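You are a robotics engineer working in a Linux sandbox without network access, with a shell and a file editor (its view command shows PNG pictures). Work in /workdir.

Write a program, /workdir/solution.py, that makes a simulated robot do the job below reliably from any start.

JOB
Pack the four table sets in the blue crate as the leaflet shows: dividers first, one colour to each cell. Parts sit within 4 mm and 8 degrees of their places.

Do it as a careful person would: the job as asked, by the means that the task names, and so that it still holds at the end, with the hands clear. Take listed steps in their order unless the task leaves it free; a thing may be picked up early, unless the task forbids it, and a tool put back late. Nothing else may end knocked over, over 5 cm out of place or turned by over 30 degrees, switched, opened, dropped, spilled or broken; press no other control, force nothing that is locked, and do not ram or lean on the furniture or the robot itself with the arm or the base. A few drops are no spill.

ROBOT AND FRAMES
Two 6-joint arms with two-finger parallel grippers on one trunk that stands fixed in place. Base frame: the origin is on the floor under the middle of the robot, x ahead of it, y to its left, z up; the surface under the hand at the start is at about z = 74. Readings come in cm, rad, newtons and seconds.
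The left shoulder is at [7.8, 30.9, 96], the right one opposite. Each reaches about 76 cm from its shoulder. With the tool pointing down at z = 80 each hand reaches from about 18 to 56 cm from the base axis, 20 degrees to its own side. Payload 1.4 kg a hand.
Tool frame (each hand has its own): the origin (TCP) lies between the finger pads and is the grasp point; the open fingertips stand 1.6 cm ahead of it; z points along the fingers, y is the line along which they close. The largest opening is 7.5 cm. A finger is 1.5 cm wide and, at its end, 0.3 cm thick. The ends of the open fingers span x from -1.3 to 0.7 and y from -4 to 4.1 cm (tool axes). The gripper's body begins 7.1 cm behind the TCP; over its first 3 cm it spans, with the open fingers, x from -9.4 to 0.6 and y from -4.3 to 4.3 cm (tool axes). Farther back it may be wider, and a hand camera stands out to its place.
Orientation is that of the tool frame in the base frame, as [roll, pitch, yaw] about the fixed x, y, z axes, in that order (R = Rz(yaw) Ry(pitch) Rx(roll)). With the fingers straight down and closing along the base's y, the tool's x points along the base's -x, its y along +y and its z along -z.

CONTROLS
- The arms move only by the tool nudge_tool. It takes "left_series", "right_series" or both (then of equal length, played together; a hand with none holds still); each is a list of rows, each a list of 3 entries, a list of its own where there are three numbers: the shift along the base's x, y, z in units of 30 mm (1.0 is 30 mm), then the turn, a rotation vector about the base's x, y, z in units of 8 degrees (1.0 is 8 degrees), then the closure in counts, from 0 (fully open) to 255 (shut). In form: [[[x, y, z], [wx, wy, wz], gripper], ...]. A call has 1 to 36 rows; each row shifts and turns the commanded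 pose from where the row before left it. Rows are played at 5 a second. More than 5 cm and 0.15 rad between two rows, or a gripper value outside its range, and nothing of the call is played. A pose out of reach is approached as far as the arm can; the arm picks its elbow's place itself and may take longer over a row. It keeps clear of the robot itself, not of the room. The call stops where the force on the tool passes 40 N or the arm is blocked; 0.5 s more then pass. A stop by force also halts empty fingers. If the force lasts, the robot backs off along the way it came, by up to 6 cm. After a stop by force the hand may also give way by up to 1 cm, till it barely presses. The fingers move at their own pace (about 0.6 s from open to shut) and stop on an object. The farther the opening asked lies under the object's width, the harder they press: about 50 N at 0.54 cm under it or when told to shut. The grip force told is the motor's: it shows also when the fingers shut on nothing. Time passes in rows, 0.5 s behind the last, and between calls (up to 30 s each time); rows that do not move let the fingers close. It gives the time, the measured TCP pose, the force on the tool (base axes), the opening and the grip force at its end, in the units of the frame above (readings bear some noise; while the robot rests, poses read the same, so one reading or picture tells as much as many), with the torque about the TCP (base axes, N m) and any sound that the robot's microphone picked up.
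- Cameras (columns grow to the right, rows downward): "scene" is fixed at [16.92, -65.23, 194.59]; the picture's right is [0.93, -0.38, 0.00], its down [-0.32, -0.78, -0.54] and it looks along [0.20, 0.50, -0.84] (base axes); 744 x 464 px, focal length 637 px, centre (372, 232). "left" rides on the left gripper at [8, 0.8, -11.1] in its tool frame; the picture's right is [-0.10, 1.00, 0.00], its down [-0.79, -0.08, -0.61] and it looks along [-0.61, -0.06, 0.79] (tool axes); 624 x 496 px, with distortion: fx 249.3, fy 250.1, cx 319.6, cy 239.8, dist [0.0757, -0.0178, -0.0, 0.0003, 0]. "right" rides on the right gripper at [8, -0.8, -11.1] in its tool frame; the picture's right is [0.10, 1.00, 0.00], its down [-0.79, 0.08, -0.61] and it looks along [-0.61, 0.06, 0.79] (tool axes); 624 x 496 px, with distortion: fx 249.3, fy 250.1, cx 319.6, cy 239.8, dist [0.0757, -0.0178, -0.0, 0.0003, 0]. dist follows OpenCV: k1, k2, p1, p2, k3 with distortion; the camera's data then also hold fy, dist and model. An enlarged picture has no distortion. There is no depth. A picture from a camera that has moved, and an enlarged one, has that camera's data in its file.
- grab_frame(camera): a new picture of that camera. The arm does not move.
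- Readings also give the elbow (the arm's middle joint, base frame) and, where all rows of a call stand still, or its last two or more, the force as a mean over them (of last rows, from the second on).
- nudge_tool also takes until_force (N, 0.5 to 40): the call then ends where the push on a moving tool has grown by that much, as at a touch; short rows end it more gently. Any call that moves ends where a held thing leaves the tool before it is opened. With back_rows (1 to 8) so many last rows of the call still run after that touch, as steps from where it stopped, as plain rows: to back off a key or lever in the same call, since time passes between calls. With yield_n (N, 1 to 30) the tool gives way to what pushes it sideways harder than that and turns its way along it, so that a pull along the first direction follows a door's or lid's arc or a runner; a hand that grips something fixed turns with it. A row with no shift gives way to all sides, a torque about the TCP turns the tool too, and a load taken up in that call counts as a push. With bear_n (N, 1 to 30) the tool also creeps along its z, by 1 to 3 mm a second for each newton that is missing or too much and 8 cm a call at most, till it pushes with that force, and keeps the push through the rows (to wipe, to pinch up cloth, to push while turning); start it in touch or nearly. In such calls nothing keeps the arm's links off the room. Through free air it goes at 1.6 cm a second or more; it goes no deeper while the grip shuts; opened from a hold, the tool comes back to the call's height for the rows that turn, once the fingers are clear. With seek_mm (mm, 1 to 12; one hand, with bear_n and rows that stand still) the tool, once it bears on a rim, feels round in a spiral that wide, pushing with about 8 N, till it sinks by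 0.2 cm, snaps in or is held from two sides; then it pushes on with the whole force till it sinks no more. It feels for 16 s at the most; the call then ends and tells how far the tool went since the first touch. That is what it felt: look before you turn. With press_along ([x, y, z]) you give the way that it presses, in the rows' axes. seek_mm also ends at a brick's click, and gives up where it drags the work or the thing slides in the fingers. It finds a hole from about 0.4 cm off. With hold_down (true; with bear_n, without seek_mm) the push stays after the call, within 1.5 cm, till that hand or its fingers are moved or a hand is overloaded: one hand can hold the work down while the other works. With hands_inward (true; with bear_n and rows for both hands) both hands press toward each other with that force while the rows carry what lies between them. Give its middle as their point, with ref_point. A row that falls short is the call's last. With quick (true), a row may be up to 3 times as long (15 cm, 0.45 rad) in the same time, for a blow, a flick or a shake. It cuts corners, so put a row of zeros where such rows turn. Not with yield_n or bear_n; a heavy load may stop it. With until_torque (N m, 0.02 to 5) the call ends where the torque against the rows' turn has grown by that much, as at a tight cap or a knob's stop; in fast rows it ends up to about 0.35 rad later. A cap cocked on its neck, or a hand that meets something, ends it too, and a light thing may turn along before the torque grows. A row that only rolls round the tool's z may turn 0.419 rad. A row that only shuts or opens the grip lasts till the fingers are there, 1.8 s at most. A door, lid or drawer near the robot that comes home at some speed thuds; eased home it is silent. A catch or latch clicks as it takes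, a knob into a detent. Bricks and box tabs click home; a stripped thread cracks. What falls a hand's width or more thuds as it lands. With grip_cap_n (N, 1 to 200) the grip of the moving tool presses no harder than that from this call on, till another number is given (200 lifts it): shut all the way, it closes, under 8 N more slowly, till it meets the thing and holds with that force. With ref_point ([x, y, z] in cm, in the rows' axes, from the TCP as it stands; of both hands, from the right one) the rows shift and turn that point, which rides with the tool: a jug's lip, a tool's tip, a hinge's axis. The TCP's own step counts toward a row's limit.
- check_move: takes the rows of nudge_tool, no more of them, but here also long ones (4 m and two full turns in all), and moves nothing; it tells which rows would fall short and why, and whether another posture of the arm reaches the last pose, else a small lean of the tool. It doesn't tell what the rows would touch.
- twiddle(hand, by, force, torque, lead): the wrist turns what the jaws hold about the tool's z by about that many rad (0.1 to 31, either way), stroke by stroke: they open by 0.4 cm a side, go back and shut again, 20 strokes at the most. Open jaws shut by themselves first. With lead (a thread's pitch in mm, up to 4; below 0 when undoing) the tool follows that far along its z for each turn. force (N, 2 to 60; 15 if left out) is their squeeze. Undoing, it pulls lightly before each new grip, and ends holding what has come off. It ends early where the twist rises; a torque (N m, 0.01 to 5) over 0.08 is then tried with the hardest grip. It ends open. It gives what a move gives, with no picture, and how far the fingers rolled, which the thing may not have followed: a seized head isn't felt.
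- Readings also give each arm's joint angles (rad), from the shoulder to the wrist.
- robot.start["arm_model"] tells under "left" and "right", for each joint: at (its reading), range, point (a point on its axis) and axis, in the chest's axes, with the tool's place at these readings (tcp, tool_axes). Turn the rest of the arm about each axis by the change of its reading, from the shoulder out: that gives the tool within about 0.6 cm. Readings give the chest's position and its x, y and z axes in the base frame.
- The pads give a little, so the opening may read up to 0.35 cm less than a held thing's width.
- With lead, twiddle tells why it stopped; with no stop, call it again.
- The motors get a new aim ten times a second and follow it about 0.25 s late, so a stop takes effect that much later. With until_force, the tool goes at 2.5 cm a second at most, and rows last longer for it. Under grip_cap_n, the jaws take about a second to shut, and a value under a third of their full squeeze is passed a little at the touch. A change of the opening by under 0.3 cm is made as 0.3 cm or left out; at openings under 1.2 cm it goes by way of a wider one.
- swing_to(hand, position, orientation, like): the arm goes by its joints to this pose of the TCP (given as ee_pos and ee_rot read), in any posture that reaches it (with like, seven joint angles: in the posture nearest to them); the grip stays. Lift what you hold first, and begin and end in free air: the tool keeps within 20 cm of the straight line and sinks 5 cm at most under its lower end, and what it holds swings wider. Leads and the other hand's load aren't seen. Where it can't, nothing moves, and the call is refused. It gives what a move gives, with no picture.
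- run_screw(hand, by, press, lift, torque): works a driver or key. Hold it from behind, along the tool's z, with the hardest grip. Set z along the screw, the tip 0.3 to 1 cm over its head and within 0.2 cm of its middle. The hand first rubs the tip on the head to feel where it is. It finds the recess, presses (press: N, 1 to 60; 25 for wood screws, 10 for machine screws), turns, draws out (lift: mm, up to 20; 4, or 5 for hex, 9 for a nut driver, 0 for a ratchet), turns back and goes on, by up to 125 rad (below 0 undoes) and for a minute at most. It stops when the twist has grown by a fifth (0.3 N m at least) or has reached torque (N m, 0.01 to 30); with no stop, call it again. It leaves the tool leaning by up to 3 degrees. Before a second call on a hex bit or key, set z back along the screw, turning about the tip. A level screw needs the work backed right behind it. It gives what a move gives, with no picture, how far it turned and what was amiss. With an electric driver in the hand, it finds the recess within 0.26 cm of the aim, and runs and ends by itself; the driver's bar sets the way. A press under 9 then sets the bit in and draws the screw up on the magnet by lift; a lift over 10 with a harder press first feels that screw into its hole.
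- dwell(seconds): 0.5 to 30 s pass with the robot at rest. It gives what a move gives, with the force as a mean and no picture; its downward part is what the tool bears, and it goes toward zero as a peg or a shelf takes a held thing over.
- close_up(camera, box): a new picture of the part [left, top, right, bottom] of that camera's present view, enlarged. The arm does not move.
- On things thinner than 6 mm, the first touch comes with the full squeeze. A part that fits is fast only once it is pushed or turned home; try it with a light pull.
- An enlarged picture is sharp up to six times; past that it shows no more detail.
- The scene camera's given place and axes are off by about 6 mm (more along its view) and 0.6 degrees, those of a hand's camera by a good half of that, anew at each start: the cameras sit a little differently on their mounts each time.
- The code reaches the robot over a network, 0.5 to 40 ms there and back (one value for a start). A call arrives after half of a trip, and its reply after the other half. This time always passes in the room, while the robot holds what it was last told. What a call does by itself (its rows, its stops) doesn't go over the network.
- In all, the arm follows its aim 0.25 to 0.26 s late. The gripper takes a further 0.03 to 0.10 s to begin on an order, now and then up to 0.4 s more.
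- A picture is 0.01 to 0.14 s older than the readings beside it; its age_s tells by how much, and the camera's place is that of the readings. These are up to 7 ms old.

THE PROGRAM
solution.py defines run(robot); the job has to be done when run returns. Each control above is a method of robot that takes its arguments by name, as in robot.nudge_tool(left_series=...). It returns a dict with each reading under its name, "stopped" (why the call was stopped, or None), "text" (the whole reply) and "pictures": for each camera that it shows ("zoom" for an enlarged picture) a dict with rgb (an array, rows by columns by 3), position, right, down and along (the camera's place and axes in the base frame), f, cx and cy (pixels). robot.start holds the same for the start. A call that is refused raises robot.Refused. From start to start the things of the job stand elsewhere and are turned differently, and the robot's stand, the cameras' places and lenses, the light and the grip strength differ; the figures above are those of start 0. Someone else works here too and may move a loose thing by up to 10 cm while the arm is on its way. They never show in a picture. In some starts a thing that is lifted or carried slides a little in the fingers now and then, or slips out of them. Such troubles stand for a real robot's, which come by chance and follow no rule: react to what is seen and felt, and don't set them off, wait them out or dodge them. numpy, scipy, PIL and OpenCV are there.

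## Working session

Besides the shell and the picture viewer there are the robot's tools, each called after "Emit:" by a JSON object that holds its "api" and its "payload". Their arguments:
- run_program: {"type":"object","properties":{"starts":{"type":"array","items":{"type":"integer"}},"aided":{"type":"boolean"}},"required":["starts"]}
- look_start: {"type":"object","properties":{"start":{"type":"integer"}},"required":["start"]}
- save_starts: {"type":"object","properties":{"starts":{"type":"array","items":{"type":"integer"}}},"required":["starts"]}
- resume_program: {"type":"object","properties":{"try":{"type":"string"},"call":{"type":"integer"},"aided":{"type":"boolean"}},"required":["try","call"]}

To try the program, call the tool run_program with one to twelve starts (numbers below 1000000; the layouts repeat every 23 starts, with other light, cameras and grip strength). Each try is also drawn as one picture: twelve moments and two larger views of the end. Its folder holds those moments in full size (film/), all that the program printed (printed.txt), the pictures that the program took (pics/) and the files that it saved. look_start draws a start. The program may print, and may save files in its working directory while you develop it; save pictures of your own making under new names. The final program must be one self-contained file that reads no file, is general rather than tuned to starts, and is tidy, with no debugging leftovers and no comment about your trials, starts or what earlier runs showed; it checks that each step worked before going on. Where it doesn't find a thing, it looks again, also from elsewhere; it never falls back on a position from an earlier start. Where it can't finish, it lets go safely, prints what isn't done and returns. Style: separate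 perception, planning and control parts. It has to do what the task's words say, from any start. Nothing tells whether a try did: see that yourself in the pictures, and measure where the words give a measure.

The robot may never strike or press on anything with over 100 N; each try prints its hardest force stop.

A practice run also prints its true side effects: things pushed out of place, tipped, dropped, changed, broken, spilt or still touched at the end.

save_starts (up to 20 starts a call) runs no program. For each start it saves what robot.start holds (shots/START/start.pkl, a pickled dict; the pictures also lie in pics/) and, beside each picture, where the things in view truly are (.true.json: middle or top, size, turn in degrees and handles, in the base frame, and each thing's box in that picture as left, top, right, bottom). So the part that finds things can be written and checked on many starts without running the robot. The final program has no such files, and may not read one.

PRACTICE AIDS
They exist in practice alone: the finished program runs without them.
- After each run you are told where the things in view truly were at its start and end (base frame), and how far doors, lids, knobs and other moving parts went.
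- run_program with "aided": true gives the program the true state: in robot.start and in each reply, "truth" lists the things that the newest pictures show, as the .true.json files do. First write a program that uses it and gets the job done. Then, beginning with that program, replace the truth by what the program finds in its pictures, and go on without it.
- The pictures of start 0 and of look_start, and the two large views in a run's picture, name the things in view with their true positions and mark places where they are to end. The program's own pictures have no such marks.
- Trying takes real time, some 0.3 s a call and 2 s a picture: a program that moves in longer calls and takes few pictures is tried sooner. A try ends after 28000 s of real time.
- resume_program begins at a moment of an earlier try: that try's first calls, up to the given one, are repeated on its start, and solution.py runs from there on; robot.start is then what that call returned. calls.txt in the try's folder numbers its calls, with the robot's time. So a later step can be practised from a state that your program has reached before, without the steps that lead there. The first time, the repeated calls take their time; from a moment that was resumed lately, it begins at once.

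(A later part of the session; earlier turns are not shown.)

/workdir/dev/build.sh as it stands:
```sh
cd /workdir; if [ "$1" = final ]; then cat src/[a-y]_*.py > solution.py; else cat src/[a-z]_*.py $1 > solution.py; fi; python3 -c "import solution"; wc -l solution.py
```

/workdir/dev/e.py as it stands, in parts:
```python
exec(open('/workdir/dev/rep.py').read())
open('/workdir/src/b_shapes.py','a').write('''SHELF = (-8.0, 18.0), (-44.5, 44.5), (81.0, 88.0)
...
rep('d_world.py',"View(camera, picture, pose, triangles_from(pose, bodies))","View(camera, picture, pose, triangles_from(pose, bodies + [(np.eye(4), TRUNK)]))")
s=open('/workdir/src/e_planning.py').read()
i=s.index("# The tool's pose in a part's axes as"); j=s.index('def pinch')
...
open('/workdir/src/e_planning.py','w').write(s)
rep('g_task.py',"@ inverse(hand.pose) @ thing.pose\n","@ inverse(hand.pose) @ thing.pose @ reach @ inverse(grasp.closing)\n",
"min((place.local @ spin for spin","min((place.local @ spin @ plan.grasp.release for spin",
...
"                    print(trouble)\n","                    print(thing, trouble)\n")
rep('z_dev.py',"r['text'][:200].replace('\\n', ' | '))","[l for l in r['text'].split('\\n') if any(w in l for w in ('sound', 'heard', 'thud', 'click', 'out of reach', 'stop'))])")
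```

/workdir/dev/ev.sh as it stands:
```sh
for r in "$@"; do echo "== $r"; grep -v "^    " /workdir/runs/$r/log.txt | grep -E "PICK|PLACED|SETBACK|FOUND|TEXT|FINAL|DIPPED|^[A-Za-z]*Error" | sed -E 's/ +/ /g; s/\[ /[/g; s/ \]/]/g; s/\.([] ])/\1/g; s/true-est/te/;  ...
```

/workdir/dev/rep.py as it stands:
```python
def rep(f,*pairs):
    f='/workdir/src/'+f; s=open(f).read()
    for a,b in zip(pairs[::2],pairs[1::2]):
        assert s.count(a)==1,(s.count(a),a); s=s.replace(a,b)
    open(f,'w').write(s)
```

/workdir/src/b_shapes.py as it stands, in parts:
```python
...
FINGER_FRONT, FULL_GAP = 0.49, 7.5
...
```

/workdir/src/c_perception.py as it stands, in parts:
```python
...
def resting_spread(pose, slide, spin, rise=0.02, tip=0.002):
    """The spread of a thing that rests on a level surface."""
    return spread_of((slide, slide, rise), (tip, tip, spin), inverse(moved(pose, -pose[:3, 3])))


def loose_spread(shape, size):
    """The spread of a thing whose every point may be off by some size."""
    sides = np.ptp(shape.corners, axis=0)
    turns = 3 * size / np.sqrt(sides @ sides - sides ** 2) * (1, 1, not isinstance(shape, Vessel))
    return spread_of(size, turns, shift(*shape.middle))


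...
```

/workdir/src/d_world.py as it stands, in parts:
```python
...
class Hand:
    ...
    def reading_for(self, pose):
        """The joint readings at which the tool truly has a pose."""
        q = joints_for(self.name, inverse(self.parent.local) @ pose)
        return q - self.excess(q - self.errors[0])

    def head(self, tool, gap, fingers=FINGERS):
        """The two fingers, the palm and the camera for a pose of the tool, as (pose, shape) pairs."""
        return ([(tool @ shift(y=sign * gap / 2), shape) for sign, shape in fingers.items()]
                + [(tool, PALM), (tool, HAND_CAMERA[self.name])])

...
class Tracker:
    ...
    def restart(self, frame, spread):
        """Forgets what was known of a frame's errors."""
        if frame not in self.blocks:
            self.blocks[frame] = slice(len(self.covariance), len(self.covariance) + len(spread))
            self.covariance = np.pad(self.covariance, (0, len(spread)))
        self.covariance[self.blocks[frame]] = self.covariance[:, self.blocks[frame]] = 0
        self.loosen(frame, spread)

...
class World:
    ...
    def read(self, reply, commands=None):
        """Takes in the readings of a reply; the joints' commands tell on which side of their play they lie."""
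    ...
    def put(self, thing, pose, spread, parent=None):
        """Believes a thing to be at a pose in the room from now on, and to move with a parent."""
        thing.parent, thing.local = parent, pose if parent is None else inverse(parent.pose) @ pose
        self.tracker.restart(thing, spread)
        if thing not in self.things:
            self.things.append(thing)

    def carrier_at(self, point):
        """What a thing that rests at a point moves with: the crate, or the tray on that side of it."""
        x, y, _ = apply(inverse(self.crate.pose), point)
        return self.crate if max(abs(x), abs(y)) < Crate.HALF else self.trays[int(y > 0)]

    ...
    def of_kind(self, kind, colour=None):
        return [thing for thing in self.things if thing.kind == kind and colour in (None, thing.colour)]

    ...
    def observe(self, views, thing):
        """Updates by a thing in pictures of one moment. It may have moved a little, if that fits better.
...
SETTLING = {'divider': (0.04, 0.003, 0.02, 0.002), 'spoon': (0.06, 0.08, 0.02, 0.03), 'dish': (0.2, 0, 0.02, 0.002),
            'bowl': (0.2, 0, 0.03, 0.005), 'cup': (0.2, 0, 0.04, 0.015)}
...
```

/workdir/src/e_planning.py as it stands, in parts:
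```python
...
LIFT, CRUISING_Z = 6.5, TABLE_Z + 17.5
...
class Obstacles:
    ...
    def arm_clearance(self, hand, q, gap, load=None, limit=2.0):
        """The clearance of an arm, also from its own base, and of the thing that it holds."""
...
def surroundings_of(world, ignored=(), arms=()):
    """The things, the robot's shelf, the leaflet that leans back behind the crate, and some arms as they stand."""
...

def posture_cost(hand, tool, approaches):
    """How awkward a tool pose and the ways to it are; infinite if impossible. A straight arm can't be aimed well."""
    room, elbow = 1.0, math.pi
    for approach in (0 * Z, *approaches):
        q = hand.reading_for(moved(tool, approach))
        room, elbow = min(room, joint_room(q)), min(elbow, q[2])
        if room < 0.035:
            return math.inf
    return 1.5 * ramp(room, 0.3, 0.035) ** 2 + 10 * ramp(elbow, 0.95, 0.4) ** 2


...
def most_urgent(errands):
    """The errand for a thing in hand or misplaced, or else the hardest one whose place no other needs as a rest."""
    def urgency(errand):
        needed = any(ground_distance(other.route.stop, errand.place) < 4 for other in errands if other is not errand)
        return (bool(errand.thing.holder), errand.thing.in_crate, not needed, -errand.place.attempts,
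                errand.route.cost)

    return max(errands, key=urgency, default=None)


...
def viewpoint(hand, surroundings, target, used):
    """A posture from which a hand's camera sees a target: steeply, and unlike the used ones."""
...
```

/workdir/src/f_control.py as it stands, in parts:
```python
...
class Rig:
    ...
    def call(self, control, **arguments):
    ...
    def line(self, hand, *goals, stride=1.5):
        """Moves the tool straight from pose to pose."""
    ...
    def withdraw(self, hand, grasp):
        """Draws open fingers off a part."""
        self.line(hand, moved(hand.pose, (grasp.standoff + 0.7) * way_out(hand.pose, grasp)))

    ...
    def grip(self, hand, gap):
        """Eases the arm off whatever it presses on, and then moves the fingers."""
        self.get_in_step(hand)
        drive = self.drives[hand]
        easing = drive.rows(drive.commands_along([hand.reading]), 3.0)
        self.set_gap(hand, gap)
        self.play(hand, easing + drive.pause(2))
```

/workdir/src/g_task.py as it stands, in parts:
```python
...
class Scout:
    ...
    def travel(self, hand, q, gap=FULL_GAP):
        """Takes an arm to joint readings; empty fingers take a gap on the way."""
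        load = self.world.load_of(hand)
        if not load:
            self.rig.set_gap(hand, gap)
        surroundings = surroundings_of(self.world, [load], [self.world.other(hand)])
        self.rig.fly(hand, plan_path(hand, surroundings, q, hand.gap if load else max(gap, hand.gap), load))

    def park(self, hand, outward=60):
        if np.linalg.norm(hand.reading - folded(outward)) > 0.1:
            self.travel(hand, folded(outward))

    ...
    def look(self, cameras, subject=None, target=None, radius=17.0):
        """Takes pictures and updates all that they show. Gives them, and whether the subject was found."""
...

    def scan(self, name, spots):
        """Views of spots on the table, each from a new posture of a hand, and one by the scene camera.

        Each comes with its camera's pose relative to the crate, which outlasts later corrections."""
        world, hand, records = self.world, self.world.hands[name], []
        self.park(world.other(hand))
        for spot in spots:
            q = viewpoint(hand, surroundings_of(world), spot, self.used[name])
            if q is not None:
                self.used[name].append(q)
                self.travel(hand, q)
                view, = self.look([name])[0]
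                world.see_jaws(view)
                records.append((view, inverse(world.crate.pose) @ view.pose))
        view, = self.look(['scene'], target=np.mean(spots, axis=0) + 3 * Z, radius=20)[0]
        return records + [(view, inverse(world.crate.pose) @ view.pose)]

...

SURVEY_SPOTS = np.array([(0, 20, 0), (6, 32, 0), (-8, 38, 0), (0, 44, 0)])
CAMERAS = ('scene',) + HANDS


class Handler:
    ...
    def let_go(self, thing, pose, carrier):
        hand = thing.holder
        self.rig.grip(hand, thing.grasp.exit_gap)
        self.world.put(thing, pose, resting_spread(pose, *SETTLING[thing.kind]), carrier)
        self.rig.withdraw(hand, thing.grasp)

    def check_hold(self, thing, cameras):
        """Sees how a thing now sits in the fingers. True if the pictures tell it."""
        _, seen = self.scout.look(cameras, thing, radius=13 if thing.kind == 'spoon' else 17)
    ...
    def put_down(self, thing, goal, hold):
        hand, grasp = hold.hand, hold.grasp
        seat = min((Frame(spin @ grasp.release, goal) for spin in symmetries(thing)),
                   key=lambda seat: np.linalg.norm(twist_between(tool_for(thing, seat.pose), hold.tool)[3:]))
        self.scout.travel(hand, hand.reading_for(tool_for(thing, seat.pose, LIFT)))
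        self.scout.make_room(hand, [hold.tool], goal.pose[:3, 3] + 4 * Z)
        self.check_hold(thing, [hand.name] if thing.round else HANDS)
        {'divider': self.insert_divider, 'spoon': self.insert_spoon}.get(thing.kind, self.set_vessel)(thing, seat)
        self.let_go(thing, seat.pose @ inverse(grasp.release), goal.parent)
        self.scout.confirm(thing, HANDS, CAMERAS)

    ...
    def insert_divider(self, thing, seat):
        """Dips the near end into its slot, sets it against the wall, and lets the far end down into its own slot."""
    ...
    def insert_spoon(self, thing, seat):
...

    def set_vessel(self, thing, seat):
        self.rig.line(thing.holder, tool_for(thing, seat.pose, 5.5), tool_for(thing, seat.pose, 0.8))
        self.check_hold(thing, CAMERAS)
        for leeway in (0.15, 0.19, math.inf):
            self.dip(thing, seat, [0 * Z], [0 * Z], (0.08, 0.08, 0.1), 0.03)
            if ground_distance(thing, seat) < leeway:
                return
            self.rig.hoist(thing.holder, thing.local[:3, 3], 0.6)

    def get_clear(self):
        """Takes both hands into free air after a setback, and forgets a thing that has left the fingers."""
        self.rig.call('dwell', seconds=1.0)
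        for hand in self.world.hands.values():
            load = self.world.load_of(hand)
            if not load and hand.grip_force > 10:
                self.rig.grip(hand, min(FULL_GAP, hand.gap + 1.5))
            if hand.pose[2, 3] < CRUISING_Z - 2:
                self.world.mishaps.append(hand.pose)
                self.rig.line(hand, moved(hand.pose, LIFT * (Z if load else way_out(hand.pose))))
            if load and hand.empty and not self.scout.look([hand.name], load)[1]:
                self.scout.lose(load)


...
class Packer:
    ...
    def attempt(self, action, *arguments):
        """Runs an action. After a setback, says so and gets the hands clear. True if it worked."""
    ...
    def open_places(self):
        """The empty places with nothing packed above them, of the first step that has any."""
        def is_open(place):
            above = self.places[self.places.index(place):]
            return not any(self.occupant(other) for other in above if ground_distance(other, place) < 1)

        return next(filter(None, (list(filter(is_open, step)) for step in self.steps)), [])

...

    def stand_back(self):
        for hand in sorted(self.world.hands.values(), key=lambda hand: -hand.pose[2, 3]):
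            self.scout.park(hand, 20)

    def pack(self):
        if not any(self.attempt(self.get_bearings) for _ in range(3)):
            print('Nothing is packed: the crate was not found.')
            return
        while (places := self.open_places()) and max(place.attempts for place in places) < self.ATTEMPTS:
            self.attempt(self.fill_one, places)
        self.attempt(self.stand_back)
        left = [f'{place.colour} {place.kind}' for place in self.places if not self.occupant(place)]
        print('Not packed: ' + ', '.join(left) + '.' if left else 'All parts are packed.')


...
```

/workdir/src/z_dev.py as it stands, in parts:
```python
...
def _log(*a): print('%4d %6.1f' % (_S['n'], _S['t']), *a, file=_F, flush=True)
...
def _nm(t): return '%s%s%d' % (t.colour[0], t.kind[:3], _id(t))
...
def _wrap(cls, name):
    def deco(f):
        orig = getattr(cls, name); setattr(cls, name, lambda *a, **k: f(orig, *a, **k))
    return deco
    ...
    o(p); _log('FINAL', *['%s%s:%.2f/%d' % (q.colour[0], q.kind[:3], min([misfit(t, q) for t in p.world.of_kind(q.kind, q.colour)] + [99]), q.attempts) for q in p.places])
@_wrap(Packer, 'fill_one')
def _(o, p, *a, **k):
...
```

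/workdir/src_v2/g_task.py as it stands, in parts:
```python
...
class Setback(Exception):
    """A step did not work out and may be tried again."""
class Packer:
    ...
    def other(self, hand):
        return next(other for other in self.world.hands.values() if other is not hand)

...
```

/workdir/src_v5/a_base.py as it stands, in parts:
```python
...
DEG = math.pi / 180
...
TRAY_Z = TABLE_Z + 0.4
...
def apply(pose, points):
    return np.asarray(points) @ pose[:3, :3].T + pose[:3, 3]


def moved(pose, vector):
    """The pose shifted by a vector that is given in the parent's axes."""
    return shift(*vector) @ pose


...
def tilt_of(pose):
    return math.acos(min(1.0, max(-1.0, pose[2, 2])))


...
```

```bash
cd /workdir && sed -n 400,431p src/c_perception.py && cat > /tmp/e1.py <<'EOF'
exec(open('/workdir/dev/rep.py').read())
rep('e_planning.py',
'''    """The errand for a thing in hand or misplaced, or else the hardest one whose place no other needs as a rest."""''',
'''    """The errand for a thing held, fallen or misplaced, or else the hardest whose place no other needs as a rest."""''',
'''        return (bool(errand.thing.holder), errand.thing.in_crate, not needed, -errand.place.attempts,
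                errand.route.cost)''',
'''        astray = errand.thing.in_crate or not errand.thing.upright
        return bool(errand.thing.holder), astray, not needed, -errand.place.attempts, errand.route.cost''',
'''def posture_cost(hand, tool, approaches):''',
'''def landing(world, thing):
    """The nearest pose of the tool at which a held thing just touches down on a free patch, or None."""
    hand, surroundings = thing.holder, surroundings_of(world, [thing], [world.other(thing.holder)])
    drop = TRAY_Z - min(apply(pose, shape.corners)[:, 2].min()
                        for pose, shape in hand.head(hand.pose, FULL_GAP) + [(thing.pose, thing.shape)])
    for x, y in sorted(itertools.product(range(-39, 40, 3), repeat=2), key=np.linalg.norm):
        tool = moved(hand.pose, (x, y, drop))
        if posture_cost(hand, tool, [LIFT * Z]) < math.inf and all(
                surroundings.arm_clearance(hand, hand.reading_for(moved(tool, rise * Z)), FULL_GAP, thing) > 0.5
                for rise in (1, 3, 5)):
            return tool
    return None


def posture_cost(hand, tool, approaches):''')
rep('g_task.py',
'''    def scan(self, name, spots):''',
'''    def go_to_see(self, hand, spot):
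        """Takes a hand to a new posture from which its camera sees a spot. False if there is none."""
        q = viewpoint(hand, surroundings_of(self.world), spot, self.used[hand.name])
        if q is not None:
            self.used[hand.name].append(q)
            self.travel(hand, q)
        return q is not None

    def scan(self, name, spots):''',
'''            q = viewpoint(hand, surroundings_of(world), spot, self.used[name])
            if q is not None:
                self.used[name].append(q)
                self.travel(hand, q)
                view, = self.look([name])[0]''',
'''            if self.go_to_see(hand, spot):
                view, = self.look([name])[0]''',
'''

SURVEY_SPOTS =''',
'''
    def look_over(self):
        """Sees from above whether the uppermost parts in the crate have stayed where they were put."""
        world = self.world
        self.park(world.hands['right'])
        self.go_to_see(world.hands['left'], world.crate.middle)
        views, _ = self.look(['scene', 'left'], target=world.crate.middle, radius=20)
        for thing in world.of_kind('cup') + world.of_kind('spoon'):
            world.observe(views, thing)


SURVEY_SPOTS =''',
'''        self.world.put(thing, pose, resting_spread(pose, *SETTLING[thing.kind]), carrier)
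        self.rig.withdraw(hand, thing.grasp)
''',
'''        self.world.put(thing, pose, resting_spread(pose, *SETTLING[thing.kind]), carrier)
        if not thing.upright:
            self.world.tracker.restart(thing, loose_spread(thing.shape, 0.3))
        self.rig.withdraw(hand, thing.grasp)
''',
'''        {'divider': self.insert_divider, 'spoon': self.insert_spoon}.get(thing.kind, self.set_vessel)(thing, seat)
''',
'''        if thing.round or tilt_of(seat.pose) > 45 * DEG:
            self.set_down(thing, seat)
        elif thing.kind == 'spoon':
            self.insert_spoon(thing, seat)
        else:
            self.insert_divider(thing, seat)
''',
'''    def set_vessel(self, thing, seat):''','''    def set_down(self, thing, seat):''',
'''    def get_clear(self):''',
'''    def set_aside(self, thing):
        """Gets rid of a held thing that can't be packed."""
        hand = thing.holder
        self.scout.park(self.world.other(hand))
        tool = landing(self.world, thing)
        if tool is None:
            raise Setback(f'there is no room to set the {thing} down')
        self.scout.travel(hand, hand.reading_for(moved(tool, LIFT * Z)))
        self.rig.line(hand, tool)
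        self.let_go(thing, thing.pose, self.world.carrier_at(thing.middle))

    def get_clear(self):''',
'''    def stand_back(self):
        for hand''',
'''    def stand_back(self):
        for thing in [thing for thing in self.world.things if thing.holder]:
            self.handler.set_aside(thing)
        for hand''',
'''    def pack(self):
        if not any(self.attempt(self.get_bearings) for _ in range(3)):
            print('Nothing is packed: the crate was not found.')
            return
        while (places := self.open_places()) and max(place.attempts for place in places) < self.ATTEMPTS:
            self.attempt(self.fill_one, places)
        self.attempt(self.stand_back)
''',
'''    def persist(self, action):
        return any(self.attempt(action) for _ in range(3))

    def fill_all(self):
        while (places := self.open_places()) and max(place.attempts for place in places) < self.ATTEMPTS:
            self.attempt(self.fill_one, places)

    def pack(self):
        if not self.persist(self.get_bearings):
            print('Nothing is packed: the crate was not found.')
            return
        self.fill_all()
        if not self.open_places():
            self.persist(self.scout.look_over)
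            self.fill_all()
        self.persist(self.stand_back)
''')
rep('z_dev.py',
'''@_wrap(Packer, 'fill_one')''',
'''@_wrap(Scout, 'look_over')
def _(o, p):
    b = {t: t.local for t in p.world.things}; o(p); _log('FINAL look_over moved', *['%s:%.1f' % (_nm(t), 10 * np.linalg.norm(apply(t.local, t.shape.middle) - apply(l, t.shape.middle))) for t, l in b.items() if t.kind in ('cup', 'spoon')])
@_wrap(Packer, 'fill_one')''')
EOF
python3 /tmp/e1.py && sh dev/build.sh && timeout 500 python3 dev/t6.py div,dis,bow,cup,spo 0 7 16 3
```

```text
    """The first poses that keep a distance from each other."""
    chosen = []
    while len(poses) and len(chosen) < count:
        chosen.append(poses[0])
        poses = poses[np.linalg.norm(poses[:, :3, 3] - poses[0, :3, 3], axis=1) > distance]
    return np.array(chosen)


def spread_of(shifts, turns, about=np.eye(4)):
    """The covariance of a twist, from the deviations along and about the axes of the frame `about`."""
    root = adjoint(about) * np.concatenate([np.broadcast_to(shifts, 3), np.broadcast_to(turns, 3)])
    return root @ root.T + 1e-10 * np.eye(6)


def resting_spread(pose, slide, spin, rise=0.02, tip=0.002):
    """The spread of a thing that rests on a level surface."""
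    return spread_of((slide, slide, rise), (tip, tip, spin), inverse(moved(pose, -pose[:3, 3])))


def loose_spread(shape, size):
    """The spread of a thing whose every point may be off by some size."""
    sides = np.ptp(shape.corners, axis=0)
    turns = 3 * size / np.sqrt(sides @ sides - sides ** 2) * (1, 1, not isinstance(shape, Vessel))
    return spread_of(size, turns, shift(*shape.middle))


def adjoint(pose):
    """Turns a twist of a frame into the twist of its parent that moves the frame alike."""
    matrix = np.zeros((6, 6))
    matrix[:3, :3] = matrix[3:, 3:] = pose[:3, :3]
    matrix[:3, 3:] = np.cross(pose[:3, 3], pose[:3, :3].T).T
    return matrix
2649 solution.py
0 [44 12]  dR1.8(o-5 t22 l2 e1.02) dR3.4(o-3 t35 l7 e0.91) dL0.1 dL0.1 dL0.1 dL0.1 bR0.0 bL0.0 bL0.0 bL0.0 cL1.1t35 cL0.6t24 cL0.6t24 cL0.2t24 sR0.4>L0.8 sR2.8 sR2.4 sR0.9 6s
7 [50 27]  dR6.6H(o-10 t45 l7 e0.75)(o-6 t8 l0 e1.48) dR10.1H(o-10 t45 l15 e0.68)(o-6 t8 l0 e1.76) dL0.1 dL0.1 dL0.1 dL0.1 bL0.0 bL0.0 bL0.0 bL0.0 cL3.7t55>L0.0t12 cL1.4t50>L0.0t12 cL3.1t44 cL1.1t35 sL3.8e sL1.2>L0.0 sR1.9e>L2.6e sL2.2 12s
16 [54 27]  dR4.8H(o-10 t45 l5 e0.81)(o-6 t8 l0 e1.10) dR7.2H(o-10 t45 l12 e0.74)(o-6 t8 l0 e1.46) dL0.1 dL0.1 dL0.1 dL0.1 bL0.0 bL0.0 bL0.0 bL0.0 cL3.7t55>L0.0t12 cL1.4t50>L0.0t12 cL2.8t44 cL1.1t35 sL0.7>L4.0e sR4.4e>L3.8e sL3.5 sL1.4 12s
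3 [40  7]  dR0.2(o-3 t8 l0 e1.33) dR0.6(o-3 t8 l2 e1.15) dL0.1 dL0.1 dL0.1 dL0.1 bR0.0 bL0.0 bR0.0 bL0.0 cL0.8t24 cL0.2t24 cL0.2t0 cL0.0t12 sR0.0>L2.5e sR0.0>R0.8 sR0.0>L0.0 sR0.0 7s
```

```bash
cd /workdir && cat > dev/x4.py <<'EOF'
_MAXSB = 12
_CNT = Counter()
_DROPS = {('dish', 2), ('bowl', 2), ('cup', 2), ('spoon', 3)}
@_wrap(Handler, 'draw_out')
def _(o, p, t, hold, held):
    o(p, t, hold, held); _CNT[t.kind] += 1
    if (t.kind, _CNT[t.kind]) in _DROPS:
        h = hold.hand; _log('TEXT DROPPING', _nm(t))
        p.rig.grip(h, min(FULL_GAP, h.gap + (1.0 if t.kind != 'dish' else 1.6))); p.rig.call('dwell', seconds=0.6); p.rig.grip(h, 0)
        p.rig.drives[h].in_step = False
        raise Setback('the held thing left the tool')
EOF
sh dev/build.sh dev/x4.py
```

```text
2660 solution.py
```

Emit:
{"api": "run_program", "payload": {"starts": [106,123], "aided": true}}

```text
start 106: the program ran to its end; ended at 1630 s after 942 calls; force stops 0; side effects: none; picture: runs/024_start106/film.png
truly, at the start (base frame, cm): blue crate middle [49.5, 12.0, 76.3], turned -90.0 degrees; yellow divider middle [61.5, -19.0, 76.5], turned -90.0 degrees; red divider middle [64.8, -19.0, 76.5], turned -90.0 degrees; white side dish middle [39.7, 49.2, 75.6], turned -90.0 degrees; white soup bowl middle [39.5, -9.5, 76.7], turned -90.0 degrees; white tasting cup middle [62.5, 53.5, 77.2], turned -90.0 degrees; white soup spoon middle [38.0, -31.8, 80.7], turned -90.0 degrees; green side dish middle [39.7, 35.7, 75.6], turned -90.0 degrees; green soup bowl middle [39.5, -21.3, 76.7], turned -90.0 degrees; green tasting cup middle [62.5, 45.7, 77.2], turned -90.0 degrees; green soup spoon middle [43.6, -31.8, 80.7], turned -90.0 degrees; white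 side dish middle [52.2, 49.2, 75.6], turned -90.0 degrees; white soup bowl middle [51.7, -21.3, 76.7], turned -90.0 degrees; white tasting cup middle [62.5, 30.1, 77.2], turned -90.0 degrees; white soup spoon middle [49.2, -31.8, 80.7], turned -90.0 degrees; green side dish middle [52.2, 35.7, 75.6], turned -90.0 degrees
truly, at the end (base frame, cm): blue crate middle [49.5, 11.9, 76.3], turned -90.0 degrees; yellow divider middle [49.5, 11.9, 76.5], turned -90.0 degrees; red divider middle [49.5, 11.9, 76.5], turned 180.0 degrees; white side dish middle [55.9, 5.5, 75.6], turned -76.0 degrees; white soup bowl middle [56.1, 5.4, 77.2], turned -32.0 degrees; white tasting cup middle [55.9, 5.4, 78.5], turned -151.0 degrees; white soup spoon middle [38.2, 23.3, 80.7], turned 42.0 degrees; green side dish middle [43.0, 5.5, 75.6], turned -133.0 degrees; green soup bowl middle [43.0, 5.6, 77.2], turned -5.0 degrees; green tasting cup middle [55.7, 18.5, 78.5], turned -104.0 degrees; green soup spoon middle [38.1, 0.7, 80.7], turned 135.0 degrees; white side dish middle [42.9, 18.5, 75.6], turned -77.0 degrees; white soup bowl middle [43.1, 18.5, 77.2], turned 29.0 degrees; white tasting cup middle [43.1, 18.4, 78.5], turned 165.0 degrees; white soup spoon middle [60.8, 0.5, 80.7], turned -137.0 degrees; green side dish middle [55.9, 18.3, 75.6], turned -59.0 degrees
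Setback: the held thing left the tool.
Setback: the held thing left the tool.
Setback: the left hand has met something.
Setback: the held thing left the tool.
Setback: the held thing left the tool.
Setback: the right hand has met something.
Setback: the white spoon does not go into its pocket.
All parts are packed.
real 3584 s cpu 144

start 123: the program ran to its end; ended at 1287 s after 710 calls; force stops 0; side effects: none; picture: runs/024_start123/film.png
truly, at the start (base frame, cm): blue crate middle [40.9, 12.0, 76.3], turned -89.0 degrees; yellow divider middle [55.9, -20.6, 76.5], turned -93.0 degrees; red divider middle [59.2, -20.8, 76.5], turned -93.0 degrees; white side dish middle [34.7, 49.2, 75.6], turned -90.0 degrees; white soup bowl middle [34.4, -10.0, 76.7], turned -93.0 degrees; white tasting cup middle [57.5, 53.5, 77.2], turned -90.0 degrees; white soup spoon middle [31.8, -32.2, 80.7], turned -93.0 degrees; green side dish middle [34.7, 35.7, 75.6], turned -90.0 degrees; green soup bowl middle [33.8, -21.8, 76.7], turned -93.0 degrees; green tasting cup middle [57.5, 45.7, 77.2], turned -90.0 degrees; green soup spoon middle [37.4, -32.5, 80.7], turned -93.0 degrees; white side dish middle [47.2, 49.2, 75.6], turned -90.0 degrees; white soup bowl middle [46.0, -22.4, 76.7], turned -93.0 degrees; white tasting cup middle [57.5, 30.1, 77.2], turned -90.0 degrees; white soup spoon middle [43.0, -32.8, 80.7], turned -93.0 degrees; green side dish middle [47.2, 35.7, 75.6], turned -90.0 degrees
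truly, at the end (base frame, cm): blue crate middle [40.9, 12.0, 76.3], turned -89.0 degrees; yellow divider middle [40.9, 12.0, 76.5], turned -89.0 degrees; red divider middle [40.9, 12.0, 76.5], turned -179.0 degrees; white side dish middle [47.5, 5.7, 75.6], turned -78.0 degrees; white soup bowl middle [34.3, 18.2, 77.2], turned -94.0 degrees; white tasting cup middle [47.4, 5.4, 78.5], turned 150.0 degrees; white soup spoon middle [29.5, 23.1, 80.7], turned 48.0 degrees; green side dish middle [34.6, 5.4, 75.6], turned -136.0 degrees; green soup bowl middle [34.5, 5.3, 77.2], turned -35.0 degrees; green tasting cup middle [34.6, 5.5, 78.5], turned -180.0 degrees; green soup spoon middle [29.8, 0.5, 80.7], turned 137.0 degrees; white side dish middle [34.5, 18.3, 75.6], turned -169.0 degrees; white soup bowl middle [47.6, 5.7, 77.2], turned 39.0 degrees; white tasting cup middle [34.4, 18.3, 78.5], turned -180.0 degrees; white soup spoon middle [52.3, 0.8, 80.7], turned -135.0 degrees; green side dish middle [47.2, 18.4, 75.6], turned -57.0 degrees
Setback: the held thing left the tool.
Setback: the held thing left the tool.
Setback: the held thing left the tool.
Setback: the held thing left the tool.
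All parts are packed.
real 2558 s cpu 115
```

```bash
cd /workdir; cp -r src src_v6; sh dev/ev.sh 024_start106 024_start123 | cut -c1-200
```

```text
== 024_start106
43 FOUND 19 {}
44 PICK ydiv8 r c4.7 off-5.2 tilt35 lean-7 elbow0.82 | 94 PLACED ydiv8 [0.5 -0.4 0.1] tilt0.6 misfit0.11 te [-0.2 0.4 -0.1] tilt0/1
95 PICK rdiv16 r c7.0 off-5.4 tilt35 lean-15 elbow0.84 | 133 PLACED rdiv16 [-0.1 -0.2 0] tilt0.3 misfit0.07 te [0.2 0.2 -0] tilt0/0
134 PICK wdis10 l c0.2 off0.5 tilt33 lean33 elbow2.20 | 156 PLACED wdis10 [-1.3 0.6 -0.1] tilt0.1 misfit0.37 te [0.1 -0.4 0.5] tilt0/0
156 PICK gdis11 l c0.1 off-0.5 tilt33 lean-33 elbow1.84 | 166 TEXT DROPPING gdis11
169 SETBACK the held thing left the tool
181 FOUND 19 {}
182 PICK wdis17 l c0.1 off-0.5 tilt33 lean-33 elbow1.50 | 208 PLACED wdis17 [-0.7 0.3 -0] tilt0.1 misfit0.20 te [-0 0.4 0.4] tilt0/0
208 PICK gdis3 l c0.1 off-0.5 tilt33 lean-33 elbow1.19 | 236 PLACED gdis3 [-1 -0.8 -0.1] tilt0.1 misfit0.33 te [0.3 0.1 0.4] tilt0/0
237 PICK gdis18 l c0.1 off-0.5 tilt33 lean-33 elbow1.61 | 258 PLACED gdis18 [0.3 -0.1 -0.2] tilt0.2 misfit0.09 te [0.4 -0.1 0.5] tilt0/0
259 PICK wbow6 r c0.0 off-0.5 tilt24 lean-14 elbow1.50 | 280 PLACED wbow6 [0.5 0.3 -0.1] tilt0.1 misfit0.13 te [0.3 -0 -0.6] tilt0/0
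281 PICK gbow0 l c0.0 off0.7 tilt15 lean14 elbow1.06 | 291 TEXT DROPPING gbow0
294 SETBACK the held thing left the tool
307 FOUND 19 {}
308 PICK gbow4 r c0.0 off-0.7 tilt15 lean-14 elbow1.81 | 331 PLACED gbow4 [0.3 2.1 -0.2] tilt0.1 misfit0.53 te [-0.5 -0.4 -0.5] tilt0/0
332 PICK wbow2 l c0.0 off-0.7 tilt15 lean-14 elbow1.41 | 355 PLACED wbow2 [1.5 -0.6 0.2] tilt0.1 misfit0.40 te [-0.2 -0.7 -0.8] tilt0/0
355 PICK gbow19 l c0.0 off0.7 tilt15 lean14 elbow1.10 | 357 SETBACK the left hand has met something
360 PICK gbow19 l c0.0 off0.7 tilt15 lean14 elbow1.10 | 388 PLACED gbow19 [1.2 0.9 -0.2] tilt0.3 misfit0.36 
389 PICK wcup9 l c0.8 off-0.4 tilt35 lean0 elbow1.03 | 411 PLACED wcup9 [-0.3 -0 -0.2] tilt0.5 misfit0.11 te [-0.4 -1 -0.5] tilt0/1
412 PICK gcup5 l c0.6 off-0.4 tilt35 lean-0 elbow1.18 | 419 TEXT DROPPING gcup5
422 SETBACK the held thing left the tool
434 FOUND 19 {}
435 PICK gcup7 l c0.4 off-0.4 tilt35 lean0 elbow1.14 | 477 PLACED gcup7 [-3.6 -3.4 -0] tilt0.4 misfit1.26 te [-1 0.6 -0.6] tilt0/0
477 PICK gcup7 l c1.4 off-0.5 tilt24 lean-0 elbow1.26 | 504 PLACED gcup7 [-2.1 0.2 0.1] tilt0.4 misfit0.53 te [-0.7 0.9 -0.8] tilt0/0
505 PICK wcup1 l c0.8 off-0.5 tilt24 lean0 elbow1.07 | 527 PLACED wcup1 [0.2 -0.4 0] tilt0.1 misfit0.12 te [0.5 -0.3 -0.6] tilt0/0
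528 PICK gcup20 l c0.8 off-0.5 tilt24 lean0 elbow1.04 | 550 PLACED gcup20 [-0.1 -2.7 0.5] tilt0.8 misfit0.78 
550 PICK gcup20 l c0.5 off-0.5 tilt12 lean0 elbow1.49 | 580 PLACED gcup20 [3.3 -3.7 0.4] tilt1.6 misfit1.34 
580 PICK gcup20 l c0.4 off-0.6 tilt0 lean1 elbow1.23 | 613 PLACED gcup20 [1.2 -2.7 0.2] tilt0.9 misfit0.75 
614 PICK gspo15 r c1.1 off0.4 tilt10 lean3 elbow1.12 | 642 PLACED gspo15 [0.1 0.1 0] tilt1.5 misfit0.43 
644 PICK gspo15 l c0.0 off0.3 tilt33 lean-3 elbow2.03 | 672 PLACED gspo15 [-0.2 -0 0] tilt1.3 misfit0.33 
673 PICK wspo12 r c1.3 off0.3 tilt43 lean3 elbow1.40 | 684 TEXT DROPPING wspo12
687 SETBACK the held thing left the tool
690 SETBACK the right hand has met something
782 SETBACK the white spoon does not go into its pocket
847 PLACED wspo12 [-0.5 -0.8 -0] tilt0.7 misfit0.22 te [-0.1 0.2 0] tilt1/1
848 PICK wspo13 r c1.0 off0.3 tilt43 lean-3 elbow2.07 | 877 PLACED wspo13 [0.3 0.5 0.1] tilt0.5 misfit0.10 te [0.2 0.7 -0.1] tilt1/0
878 PICK gspo14 r c0.0 off0.3 tilt6 lean3 elbow1.87 | 909 PLACED gspo14 [0.2 0.2 -0] tilt0.5 misfit0.14 te [-0.6 0.8 0.1] tilt0/0
913 FINAL look_over moved wcup1:0.0 gcup7:0.2 wcup9:0.2 wspo12:0.7 wspo13:0.1 gspo14:0.3 gspo15:3.0 gcup20:0.4
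914 PICK gcup20 l c0.6 off-0.6 tilt0 lean-1 elbow1.49 | 940 PLACED gcup20 [0.8 1.1 -0] tilt1.0 misfit0.22 
942 FINAL ydiv:0.15/1 rdiv:0.14/1 gdis:0.27/1 wdis:0.26/1 wdis:0.30/1 gdis:0.15/2 gbow:0.38/3 wbow:0.37/1 wbow:0.18/1 gbow:0.44/1 gcup:0.69/2 wcup:0.28/1 wcup:0.17/1 gcup:0.22/5 gspo:0.79/1 wspo:0.42/
== 024_start123
45 FOUND 19 {}
46 PICK ydiv7 r c0.1 off-3.0 tilt22 lean-0 elbow1.11 | 79 PLACED ydiv7 [0.5 0.5 -0.1] tilt0.5 misfit0.16 te [-0.3 -0.5 0.1] tilt0/0
80 PICK rdiv17 r c0.8 off-3.0 tilt22 lean-5 elbow1.01 | 120 PLACED rdiv17 [-0.1 0.4 -0] tilt0.4 misfit0.14 te [0.1 -0.6 0] tilt0/0
121 PICK wdis5 l c0.2 off-0.5 tilt33 lean-33 elbow1.14 | 143 PLACED wdis5 [1.6 -0.3 -0.1] tilt0.1 misfit0.40 te [0.3 -0.3 0.5] tilt0/0
144 PICK wdis6 l c0.2 off-0.5 tilt33 lean-33 elbow1.64 | 152 TEXT DROPPING wdis6
155 SETBACK the held thing left the tool
167 FOUND 19 {}
168 PICK gdis11 l c0.1 off-0.5 tilt33 lean-33 elbow1.47 | 191 PLACED gdis11 [-0.4 -1.4 -0] tilt0.1 misfit0.36 te [-0.2 -0.5 0.4] tilt0/0
192 PICK gdis2 l c0.1 off-0.5 tilt33 lean-33 elbow1.82 | 215 PLACED gdis2 [0.5 0 -0.1] tilt0.0 misfit0.13 te [0.1 -0.2 0.5] tilt0/0
216 PICK wdis18 l c0.1 off-0.5 tilt33 lean-33 elbow1.63 | 244 PLACED wdis18 [0.1 0.7 0] tilt0.1 misfit0.18 te [0.1 -1.1 0.4] tilt0/0
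245 PICK gbow1 r c0.0 off-0.7 tilt15 lean-14 elbow2.04 | 269 PLACED gbow1 [-0.4 -0.8 -0.2] tilt0.1 misfit0.24 te [-0 -0.3 -0.4] tilt0/0
270 PICK gbow9 l c0.0 off-0.7 tilt15 lean-14 elbow1.19 | 278 TEXT DROPPING gbow9
281 SETBACK the held thing left the tool
293 FOUND 19 {}
294 PICK wbow0 r c0.0 off-0.7 tilt15 lean-14 elbow1.46 | 316 PLACED wbow0 [0.6 1.3 0.2] tilt0.1 misfit0.35 te [0.5 -0.7 -0.8] tilt0/0
317 PICK wbow4 l c0.0 off-0.7 tilt15 lean-14 elbow1.60 | 347 PLACED wbow4 [-0.2 -1.1 0.1] tilt0.1 misfit0.28 te [0.1 -0.5 -0.7] tilt0/0
348 PICK gbow19 l c0.0 off-0.7 tilt15 lean-14 elbow1.09 | 369 PLACED gbow19 [0.3 0.4 0.3] tilt0.3 misfit0.17 
369 PICK gcup14 l c0.7 off-0.4 tilt35 lean0 elbow1.65 | 395 PLACED gcup14 [1.1 -0.2 0] tilt0.6 misfit0.35 
395 PICK wcup16 l c0.5 off-0.4 tilt35 lean0 elbow1.70 | 405 TEXT DROPPING wcup16
408 SETBACK the held thing left the tool
420 FOUND 19 {}
421 PICK wcup15 l c0.8 off-0.5 tilt24 lean0 elbow0.99 | 442 PLACED wcup15 [0.1 -1.1 -0.1] tilt0.5 misfit0.31 te [0.2 -1.1 -0.6] tilt0/0
443 PICK gcup12 l c0.1 off-0.5 tilt24 lean0 elbow1.21 | 468 PLACED gcup12 [2.2 -0.3 0.4] tilt1.2 misfit0.42 te [-1 0.9 -1] tilt0/1
469 PICK wcup20 l c0.4 off-0.4 tilt35 lean-0 elbow1.71 | 499 PLACED wcup20 [0.4 -0.8 0.4] tilt0.7 misfit0.16 te [0.5 -0.2 -1] tilt0/1
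501 PICK gspo13 r c0.1 off0.3 tilt6 lean-3 elbow1.47 | 528 PLACED gspo13 [-0.9 0.4 0] tilt0.4 misfit0.14 
529 PICK gspo13 l c1.8 off-0.7 tilt33 lean0 elbow1.78 | 561 PLACED gspo13 [0.6 1.1 -0.1] tilt0.8 misfit0.52 
562 PICK wspo10 r c0.0 off0.3 tilt20 lean3 elbow2.29 | 572 TEXT DROPPING wspo10
575 SETBACK the held thing left the tool
586 FOUND 19 {}
587 PICK wspo8 r c0.1 off0.3 tilt33 lean3 elbow1.75 | 614 PLACED wspo8 [-1.4 -0.6 0.1] tilt0.8 misfit0.23 te [-0.4 -0.2 -0] tilt0/1
615 PICK wspo21 r c0.0 off0.3 tilt20 lean3 elbow2.30 | 643 PLACED wspo21 [-0.2 0 -0] tilt0.1 misfit0.43 te [0 0 0] tilt0/0
644 PICK wspo21 l c0.0 off0.3 tilt6 lean-3 elbow1.69 | 672 PLACED wspo21 [0.2 -0.5 0] tilt0.8 misfit0.25 te [0.9 -0.3 0] tilt0/1
673 PICK gspo3 r c0.0 off0.3 tilt6 lean-3 elbow2.07 | 702 PLACED gspo3 [-0.9 0.4 0.1] tilt0.9 misfit0.38 te [1.5 0.3 -0] tilt1/1
708 FINAL look_over moved gspo3:0.4 wspo8:0.4 gcup12:0.5 gspo13:1.9 gcup14:0.5 wcup15:0.1 wcup20:0.1 wspo21:0.3
710 FINAL ydiv:0.17/1 rdiv:0.20/1 gdis:0.36/1 wdis:0.16/2 wdis:0.44/1 gdis:0.19/1 gbow:0.13/2 wbow:0.33/1 wbow:0.35/1 gbow:0.33/1 gcup:0.47/1 wcup:0.41/1 wcup:0.17/2 gcup:0.32/1 gspo:0.86/1 wspo:0.23/
```

View /workdir/runs/024_start106/film.png

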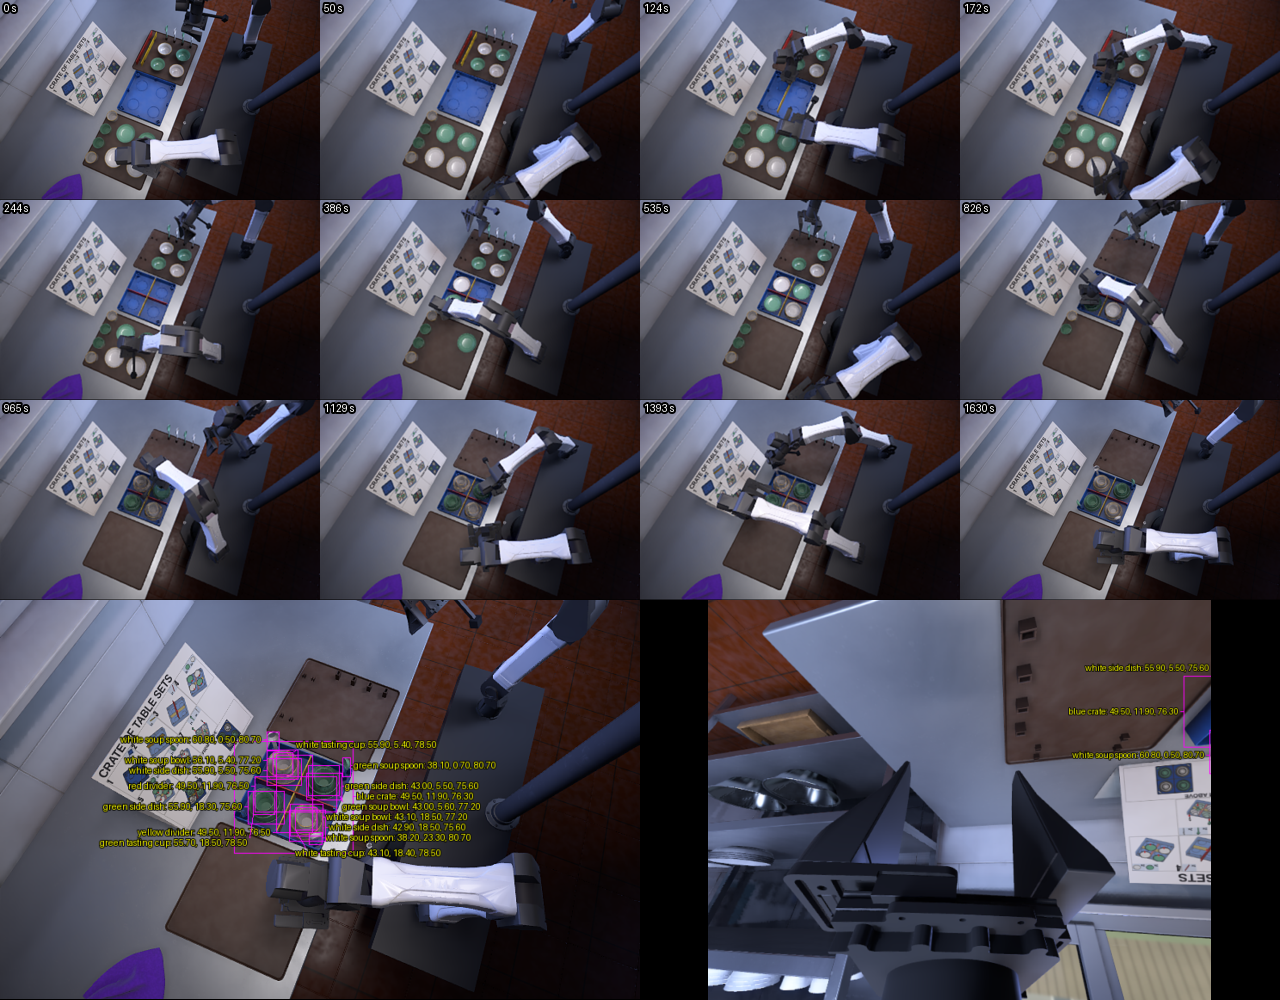

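```bash
cd /workdir && ps aux --sort=-%cpu | head -5 | cut -c1-150; cat dev/lg.sh; sh dev/lg.sh 024_start106 353 361 170; sh dev/lg.sh 024_start106 441 477 170
```

```text
USER       PID %CPU %MEM    VSZ   RSS TTY      STAT START   TIME COMMAND
root         1  0.3  0.3  66112 14124 ?        S<Ll 08:56   2:02 /process_api --firecracker-init --addr 0.0.0.0:2024 --max-ws-buffer-size 32768 --bloc
root      3041  0.3  0.0      0     0 ?        I    10:39   1:25 [kdamond.0]
root      7748  0.0  0.0      0     0 ?        I    16:23   0:01 [kworker/1:1-virtio_vsock]
awk -v a=$2 -v b=$3 '$1>=a&&$1<=b' /workdir/runs/$1/log.txt | sed -E 's/ +/ /g; s/\[ /[/g; s/ \]/]/g; s/\.([] ])/\1/g; s/ dq \[[^]]*\]//; s/look True/L/; s/true-est/te/' | cut -d' ' -f2,4- | grep -v -E "move . \[-?0(\.[0-2][0-9]?)? -?0(\.[0-2][0-9]?)? -?0(\.[01][0-9]?)?\]" | cut -c1-${4:-190}
353 move l [-0.94 0.63 4.56] miss [-0.1 0.3 1.3] F [8 -4 -1] 1.52
355 L l:63/63,64/64 r:113/113,72/72 | d [0.2 -1.5 0.2 0.1 -0 -0] te [-0.2 -0.7 -0.8] tilt 0/0 
355 PLACED wbow2 [1.5 -0.6 0.2] tilt 0.1 misfit 0.40 te [-0.2 -0.7 -0.8] tilt 0/0
355 PICK gbow19 left cost 0.0 [49.57 -9.36 74.4] off 0.7 tilt 15 lean 14 elbow 1.10
357 move l [-3.94 -13.6 -1.11] miss [-2.7 2.1 -15.1] F [1 0 1] 1.95
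357 SETBACK the left hand has met something
359 move l [-0.98 1.06 6.34] miss [1.6 2.3 3.8] F [-2 1 -5] 1.95
360 move r [-4.26 -10.4 -11.67] miss [0.5 -1 -3.2] F [5 -2 4] 7.49
360 PICK gbow19 left cost 0.0 [49.57 -9.36 74.4] off 0.7 tilt 15 lean 14 elbow 1.10
361 move l [0.98 -1.61 -5.27] miss [0.3 -0.9 -1.3] F [2 -1 2] 1.95
441 move l [-0.19 -0.05 -0.74] miss [-1.6 -0.3 -4.6] F [-4 -2 2] 7.49
442 grip 0 -> 5.46 52.0
443 move l [0.05 -0.02 6.53] miss [-2.9 -1.3 -0.5] F [-2 0 -5] 5.46
443 PUT gcup7 [6.47 6.47 1.7] cost 0.7 elbow 1.55
444 move l [-6.41 -28.34 1.33] miss [0.8 -1.3 -0.6] F [0 0 4] 5.46
445 L l:47/50,55/64 | d [4.6 -2.4 1.7 -1.5 -3 -0.7] te [-4.3 -1.4 -0.8] tilt 1/3 
446 move l [-0.5 -0.31 -6.11] miss [0.1 -0.8 -0.5] F [1 1 2] 5.46
449 L s:63/63,0/0 l:36/39,59/65 r:56/56,23/26 | d [-1.9 0 0.8 -0.1 -0.5 -0] te [-2.5 -0.5 -1.2] tilt 4/0 
450 move l [0.55 -0.06 0.21] miss [-1.3 -0.1 -0.5] F [-3 2 2] 5.46
457 move l [-0.26 0.09 -0.95] miss [0.8 -0.2 1.4] F [-3 2 3] 5.46
458 move l [0.17 -0.06 0.61] miss [0.7 0.2 2.4] F [8 -2 -2] 5.46
460 move l [0.33 -0.01 0.13] miss [-3.1 0 -1.3] F [-3 2 -1] 5.46
461 move l [0.34 0.03 0.14] miss [2 -1.1 0.7] F [4 -1 -1] 5.46
466 move l [-0.16 0.05 -0.56] miss [-2.1 -0.1 -1.1] F [-3 2 2] 5.46
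467 move l [0.17 -0.06 0.62] miss [0.7 -0 2.1] F [7 -2 -3] 5.46
468 move l [0.3 -0.02 0.12] miss [-2.9 0.7 -1.9] F [3 -1 -2] 5.46
473 move l [-0.19 0.06 -0.68] miss [0.1 -1.4 -0.8] F [-6 2 2] 5.46
474 grip 6.8 -> 6.79 0.0
475 move l [0.32 0.02 4.71] miss [-0.8 1.1 2.1] F [-1 0 -4] 6.79
477 L l:52/56,62/72 r:73/73,67/72 | d [-4.8 -1.1 -0 -0.2 -0.3 -0] te [-1 0.6 -0.6] tilt 0/0 
477 PLACED gcup7 [-3.6 -3.4 -0] tilt 0.4 misfit 1.26 te [-1 0.6 -0.6] tilt 0/0
477 PICK gcup7 left cost 1.4 [54.07 18.73 75.71] off -0.5 tilt 24 lean -0 elbow 1.26
```

```bash
cd /workdir && grep "^ 35[67] " runs/024_start106/log.txt | cut -c1-200; cat dev/tile.py; sh dev/lg.sh 024_start106 435 441 170; sh dev/lg.sh 024_start106 528 613 170 | grep -v move
```

```text
 357  638.6   move l [ -3.94 -13.6   -1.11] miss [ -2.7   2.1 -15.1] dq [  0  22  13 -15  -1   2] F [1 0 1] 1.95
 357  638.6 SETBACK the left hand has met something
import sys,cv2,numpy as np
out=sys.argv[1]; nc=int(sys.argv[2]); sc=float(sys.argv[3])
ims=[cv2.imread(f) for f in sys.argv[4:]]
H=max(i.shape[0] for i in ims);W=max(i.shape[1] for i in ims)
o=[]
for f,i in zip(sys.argv[4:],ims):
    c=np.zeros((H,W,3),np.uint8);c[:i.shape[0],:i.shape[1]]=i
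    if sc!=1:c=cv2.resize(c,None,fx=sc,fy=sc,interpolation=cv2.INTER_AREA if sc<1 else cv2.INTER_CUBIC)
    cv2.putText(c,f.split('/')[-1][:-4],(3,14),0,0.45,(0,255,255),1)
    o.append(c)
while len(o)%nc:o.append(np.zeros_like(o[0]))
cv2.imwrite(out,np.vstack([np.hstack(o[i:i+nc]) for i in range(0,len(o),nc)]))
435 move r [29.36 44.17 7.07] miss [-1.9 -1 -0.7] F [-8 -3 -4] 7.49
435 PICK gcup7 left cost 0.4 [60.95 46.34 74.4] off -0.4 tilt 35 lean 0 elbow 1.14
436 move l [9.06 14.3 -8.19] miss [-0.3 -1 -0] F [-1 -1 3] 7.49
437 L l:0/0,67/72 | d [0 0.2 0 -0 -0.1 -0] te [-1.3 -0.8 -1.1] tilt 0/0 
438 move l [-0.07 0.59 -3.55] miss [2.4 -0.7 2.4] F [2 -1 3] 7.49
439 L l:0/0,64/72 | d [0.1 0.3 -0 0.1 0 0] te [-1.4 -1.1 -1.1] tilt 0/0 
441 move l [-0.19 -0.05 -0.74] miss [-1.6 -0.3 -4.6] F [-4 -2 2] 7.49
528 PICK gcup20 left cost 0.8 [60.59 38.53 74.4] off -0.5 tilt 24 lean 0 elbow 1.04
530 L l:24/28,58/72 | d [-0 0.2 0 -0.1 0 0] 
532 L l:23/23,70/72 | d [-0.1 0.5 -0 -0.1 0 0] 
534 grip 0 -> 5.66 51.9
535 PUT gcup20 [-6.47 -6.47 1.7] cost 0.1 elbow 1.60
538 L l:33/61,38/68 | d [-6.7 -1.2 3.4 -0.4 2.8 -0.2] 
542 L s:97/97,0/0 l:37/41,48/68 r:111/111,28/28 | d [5.7 -0.2 -1.8 -0.4 -1.8 -0.1] 
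547 grip 6.8 -> 6.79 0.1
550 L l:50/59,65/72 r:106/108,60/61 | d [2.6 0.6 0.5 -0.2 0.8 -0] 
550 PLACED gcup20 [-0.1 -2.7 0.5] tilt 0.8 misfit 0.78 
550 PICK gcup20 left cost 0.5 [41.59 5.73 75.75] off -0.5 tilt 12 lean 0 elbow 1.49
552 L l:67/72,66/72 | d [-0.1 0.2 0.1 0 0.1 -0] 
554 L l:43/47,61/72 | d [-0.7 -0.3 0 -0.2 0.2 -0] 
559 grip 0 -> 5.5 51.9
560 PUT gcup20 [-6.47 -6.47 1.7] cost 0.1 elbow 1.48
562 L l:52/60,46/66 | d [-3.4 -3.8 4.9 -3.1 -0.1 -0.6] 
566 L s:122/122,29/30 l:47/54,54/62 r:103/106,0/0 | d [3.2 0.4 -2 0 -0.5 0] 
577 grip 6.8 -> 6.83 0.0
580 L l:67/75,67/72 r:108/108,63/68 | d [1.6 4.7 0.4 -0.2 1.6 -0] 
580 PLACED gcup20 [3.3 -3.7 0.4] tilt 1.6 misfit 1.34 
580 PICK gcup20 left cost 0.4 [41.9 5.73 75.74] off -0.6 tilt 0 lean 1 elbow 1.23
582 L l:65/73,61/72 | d [0.4 0.1 0.1 -0 -0.4 0] 
584 L l:55/59,64/72 | d [0.5 0 0.1 -0.2 -0.3 -0] 
590 grip 0 -> 5.66 51.6
591 PUT gcup20 [-6.47 -6.47 1.7] cost 0.1 elbow 1.39
593 L l:65/73,53/69 | d [2.2 -2.6 -0.4 -3 -1.5 0.1] 
597 L s:127/127,25/25 l:59/61,56/67 r:89/89,0/0 | d [-1.9 -0.9 1.1 -1.1 1.2 0] 
610 grip 6.8 -> 6.79 0.1
613 L l:61/69,65/72 r:102/106,32/33 | d [2.3 1.8 0.2 -0.7 -0.5 0] 
613 PLACED gcup20 [1.2 -2.7 0.2] tilt 0.9 misfit 0.75 
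```

```bash
cd /workdir/runs/024_start106 && python3 ../../dev/tile.py /tmp/a.png 3 0.6 ov445.jpg ov448.jpg ov449.jpg ov538.jpg ov562.jpg ov565.jpg
```

```text
(no output)
```

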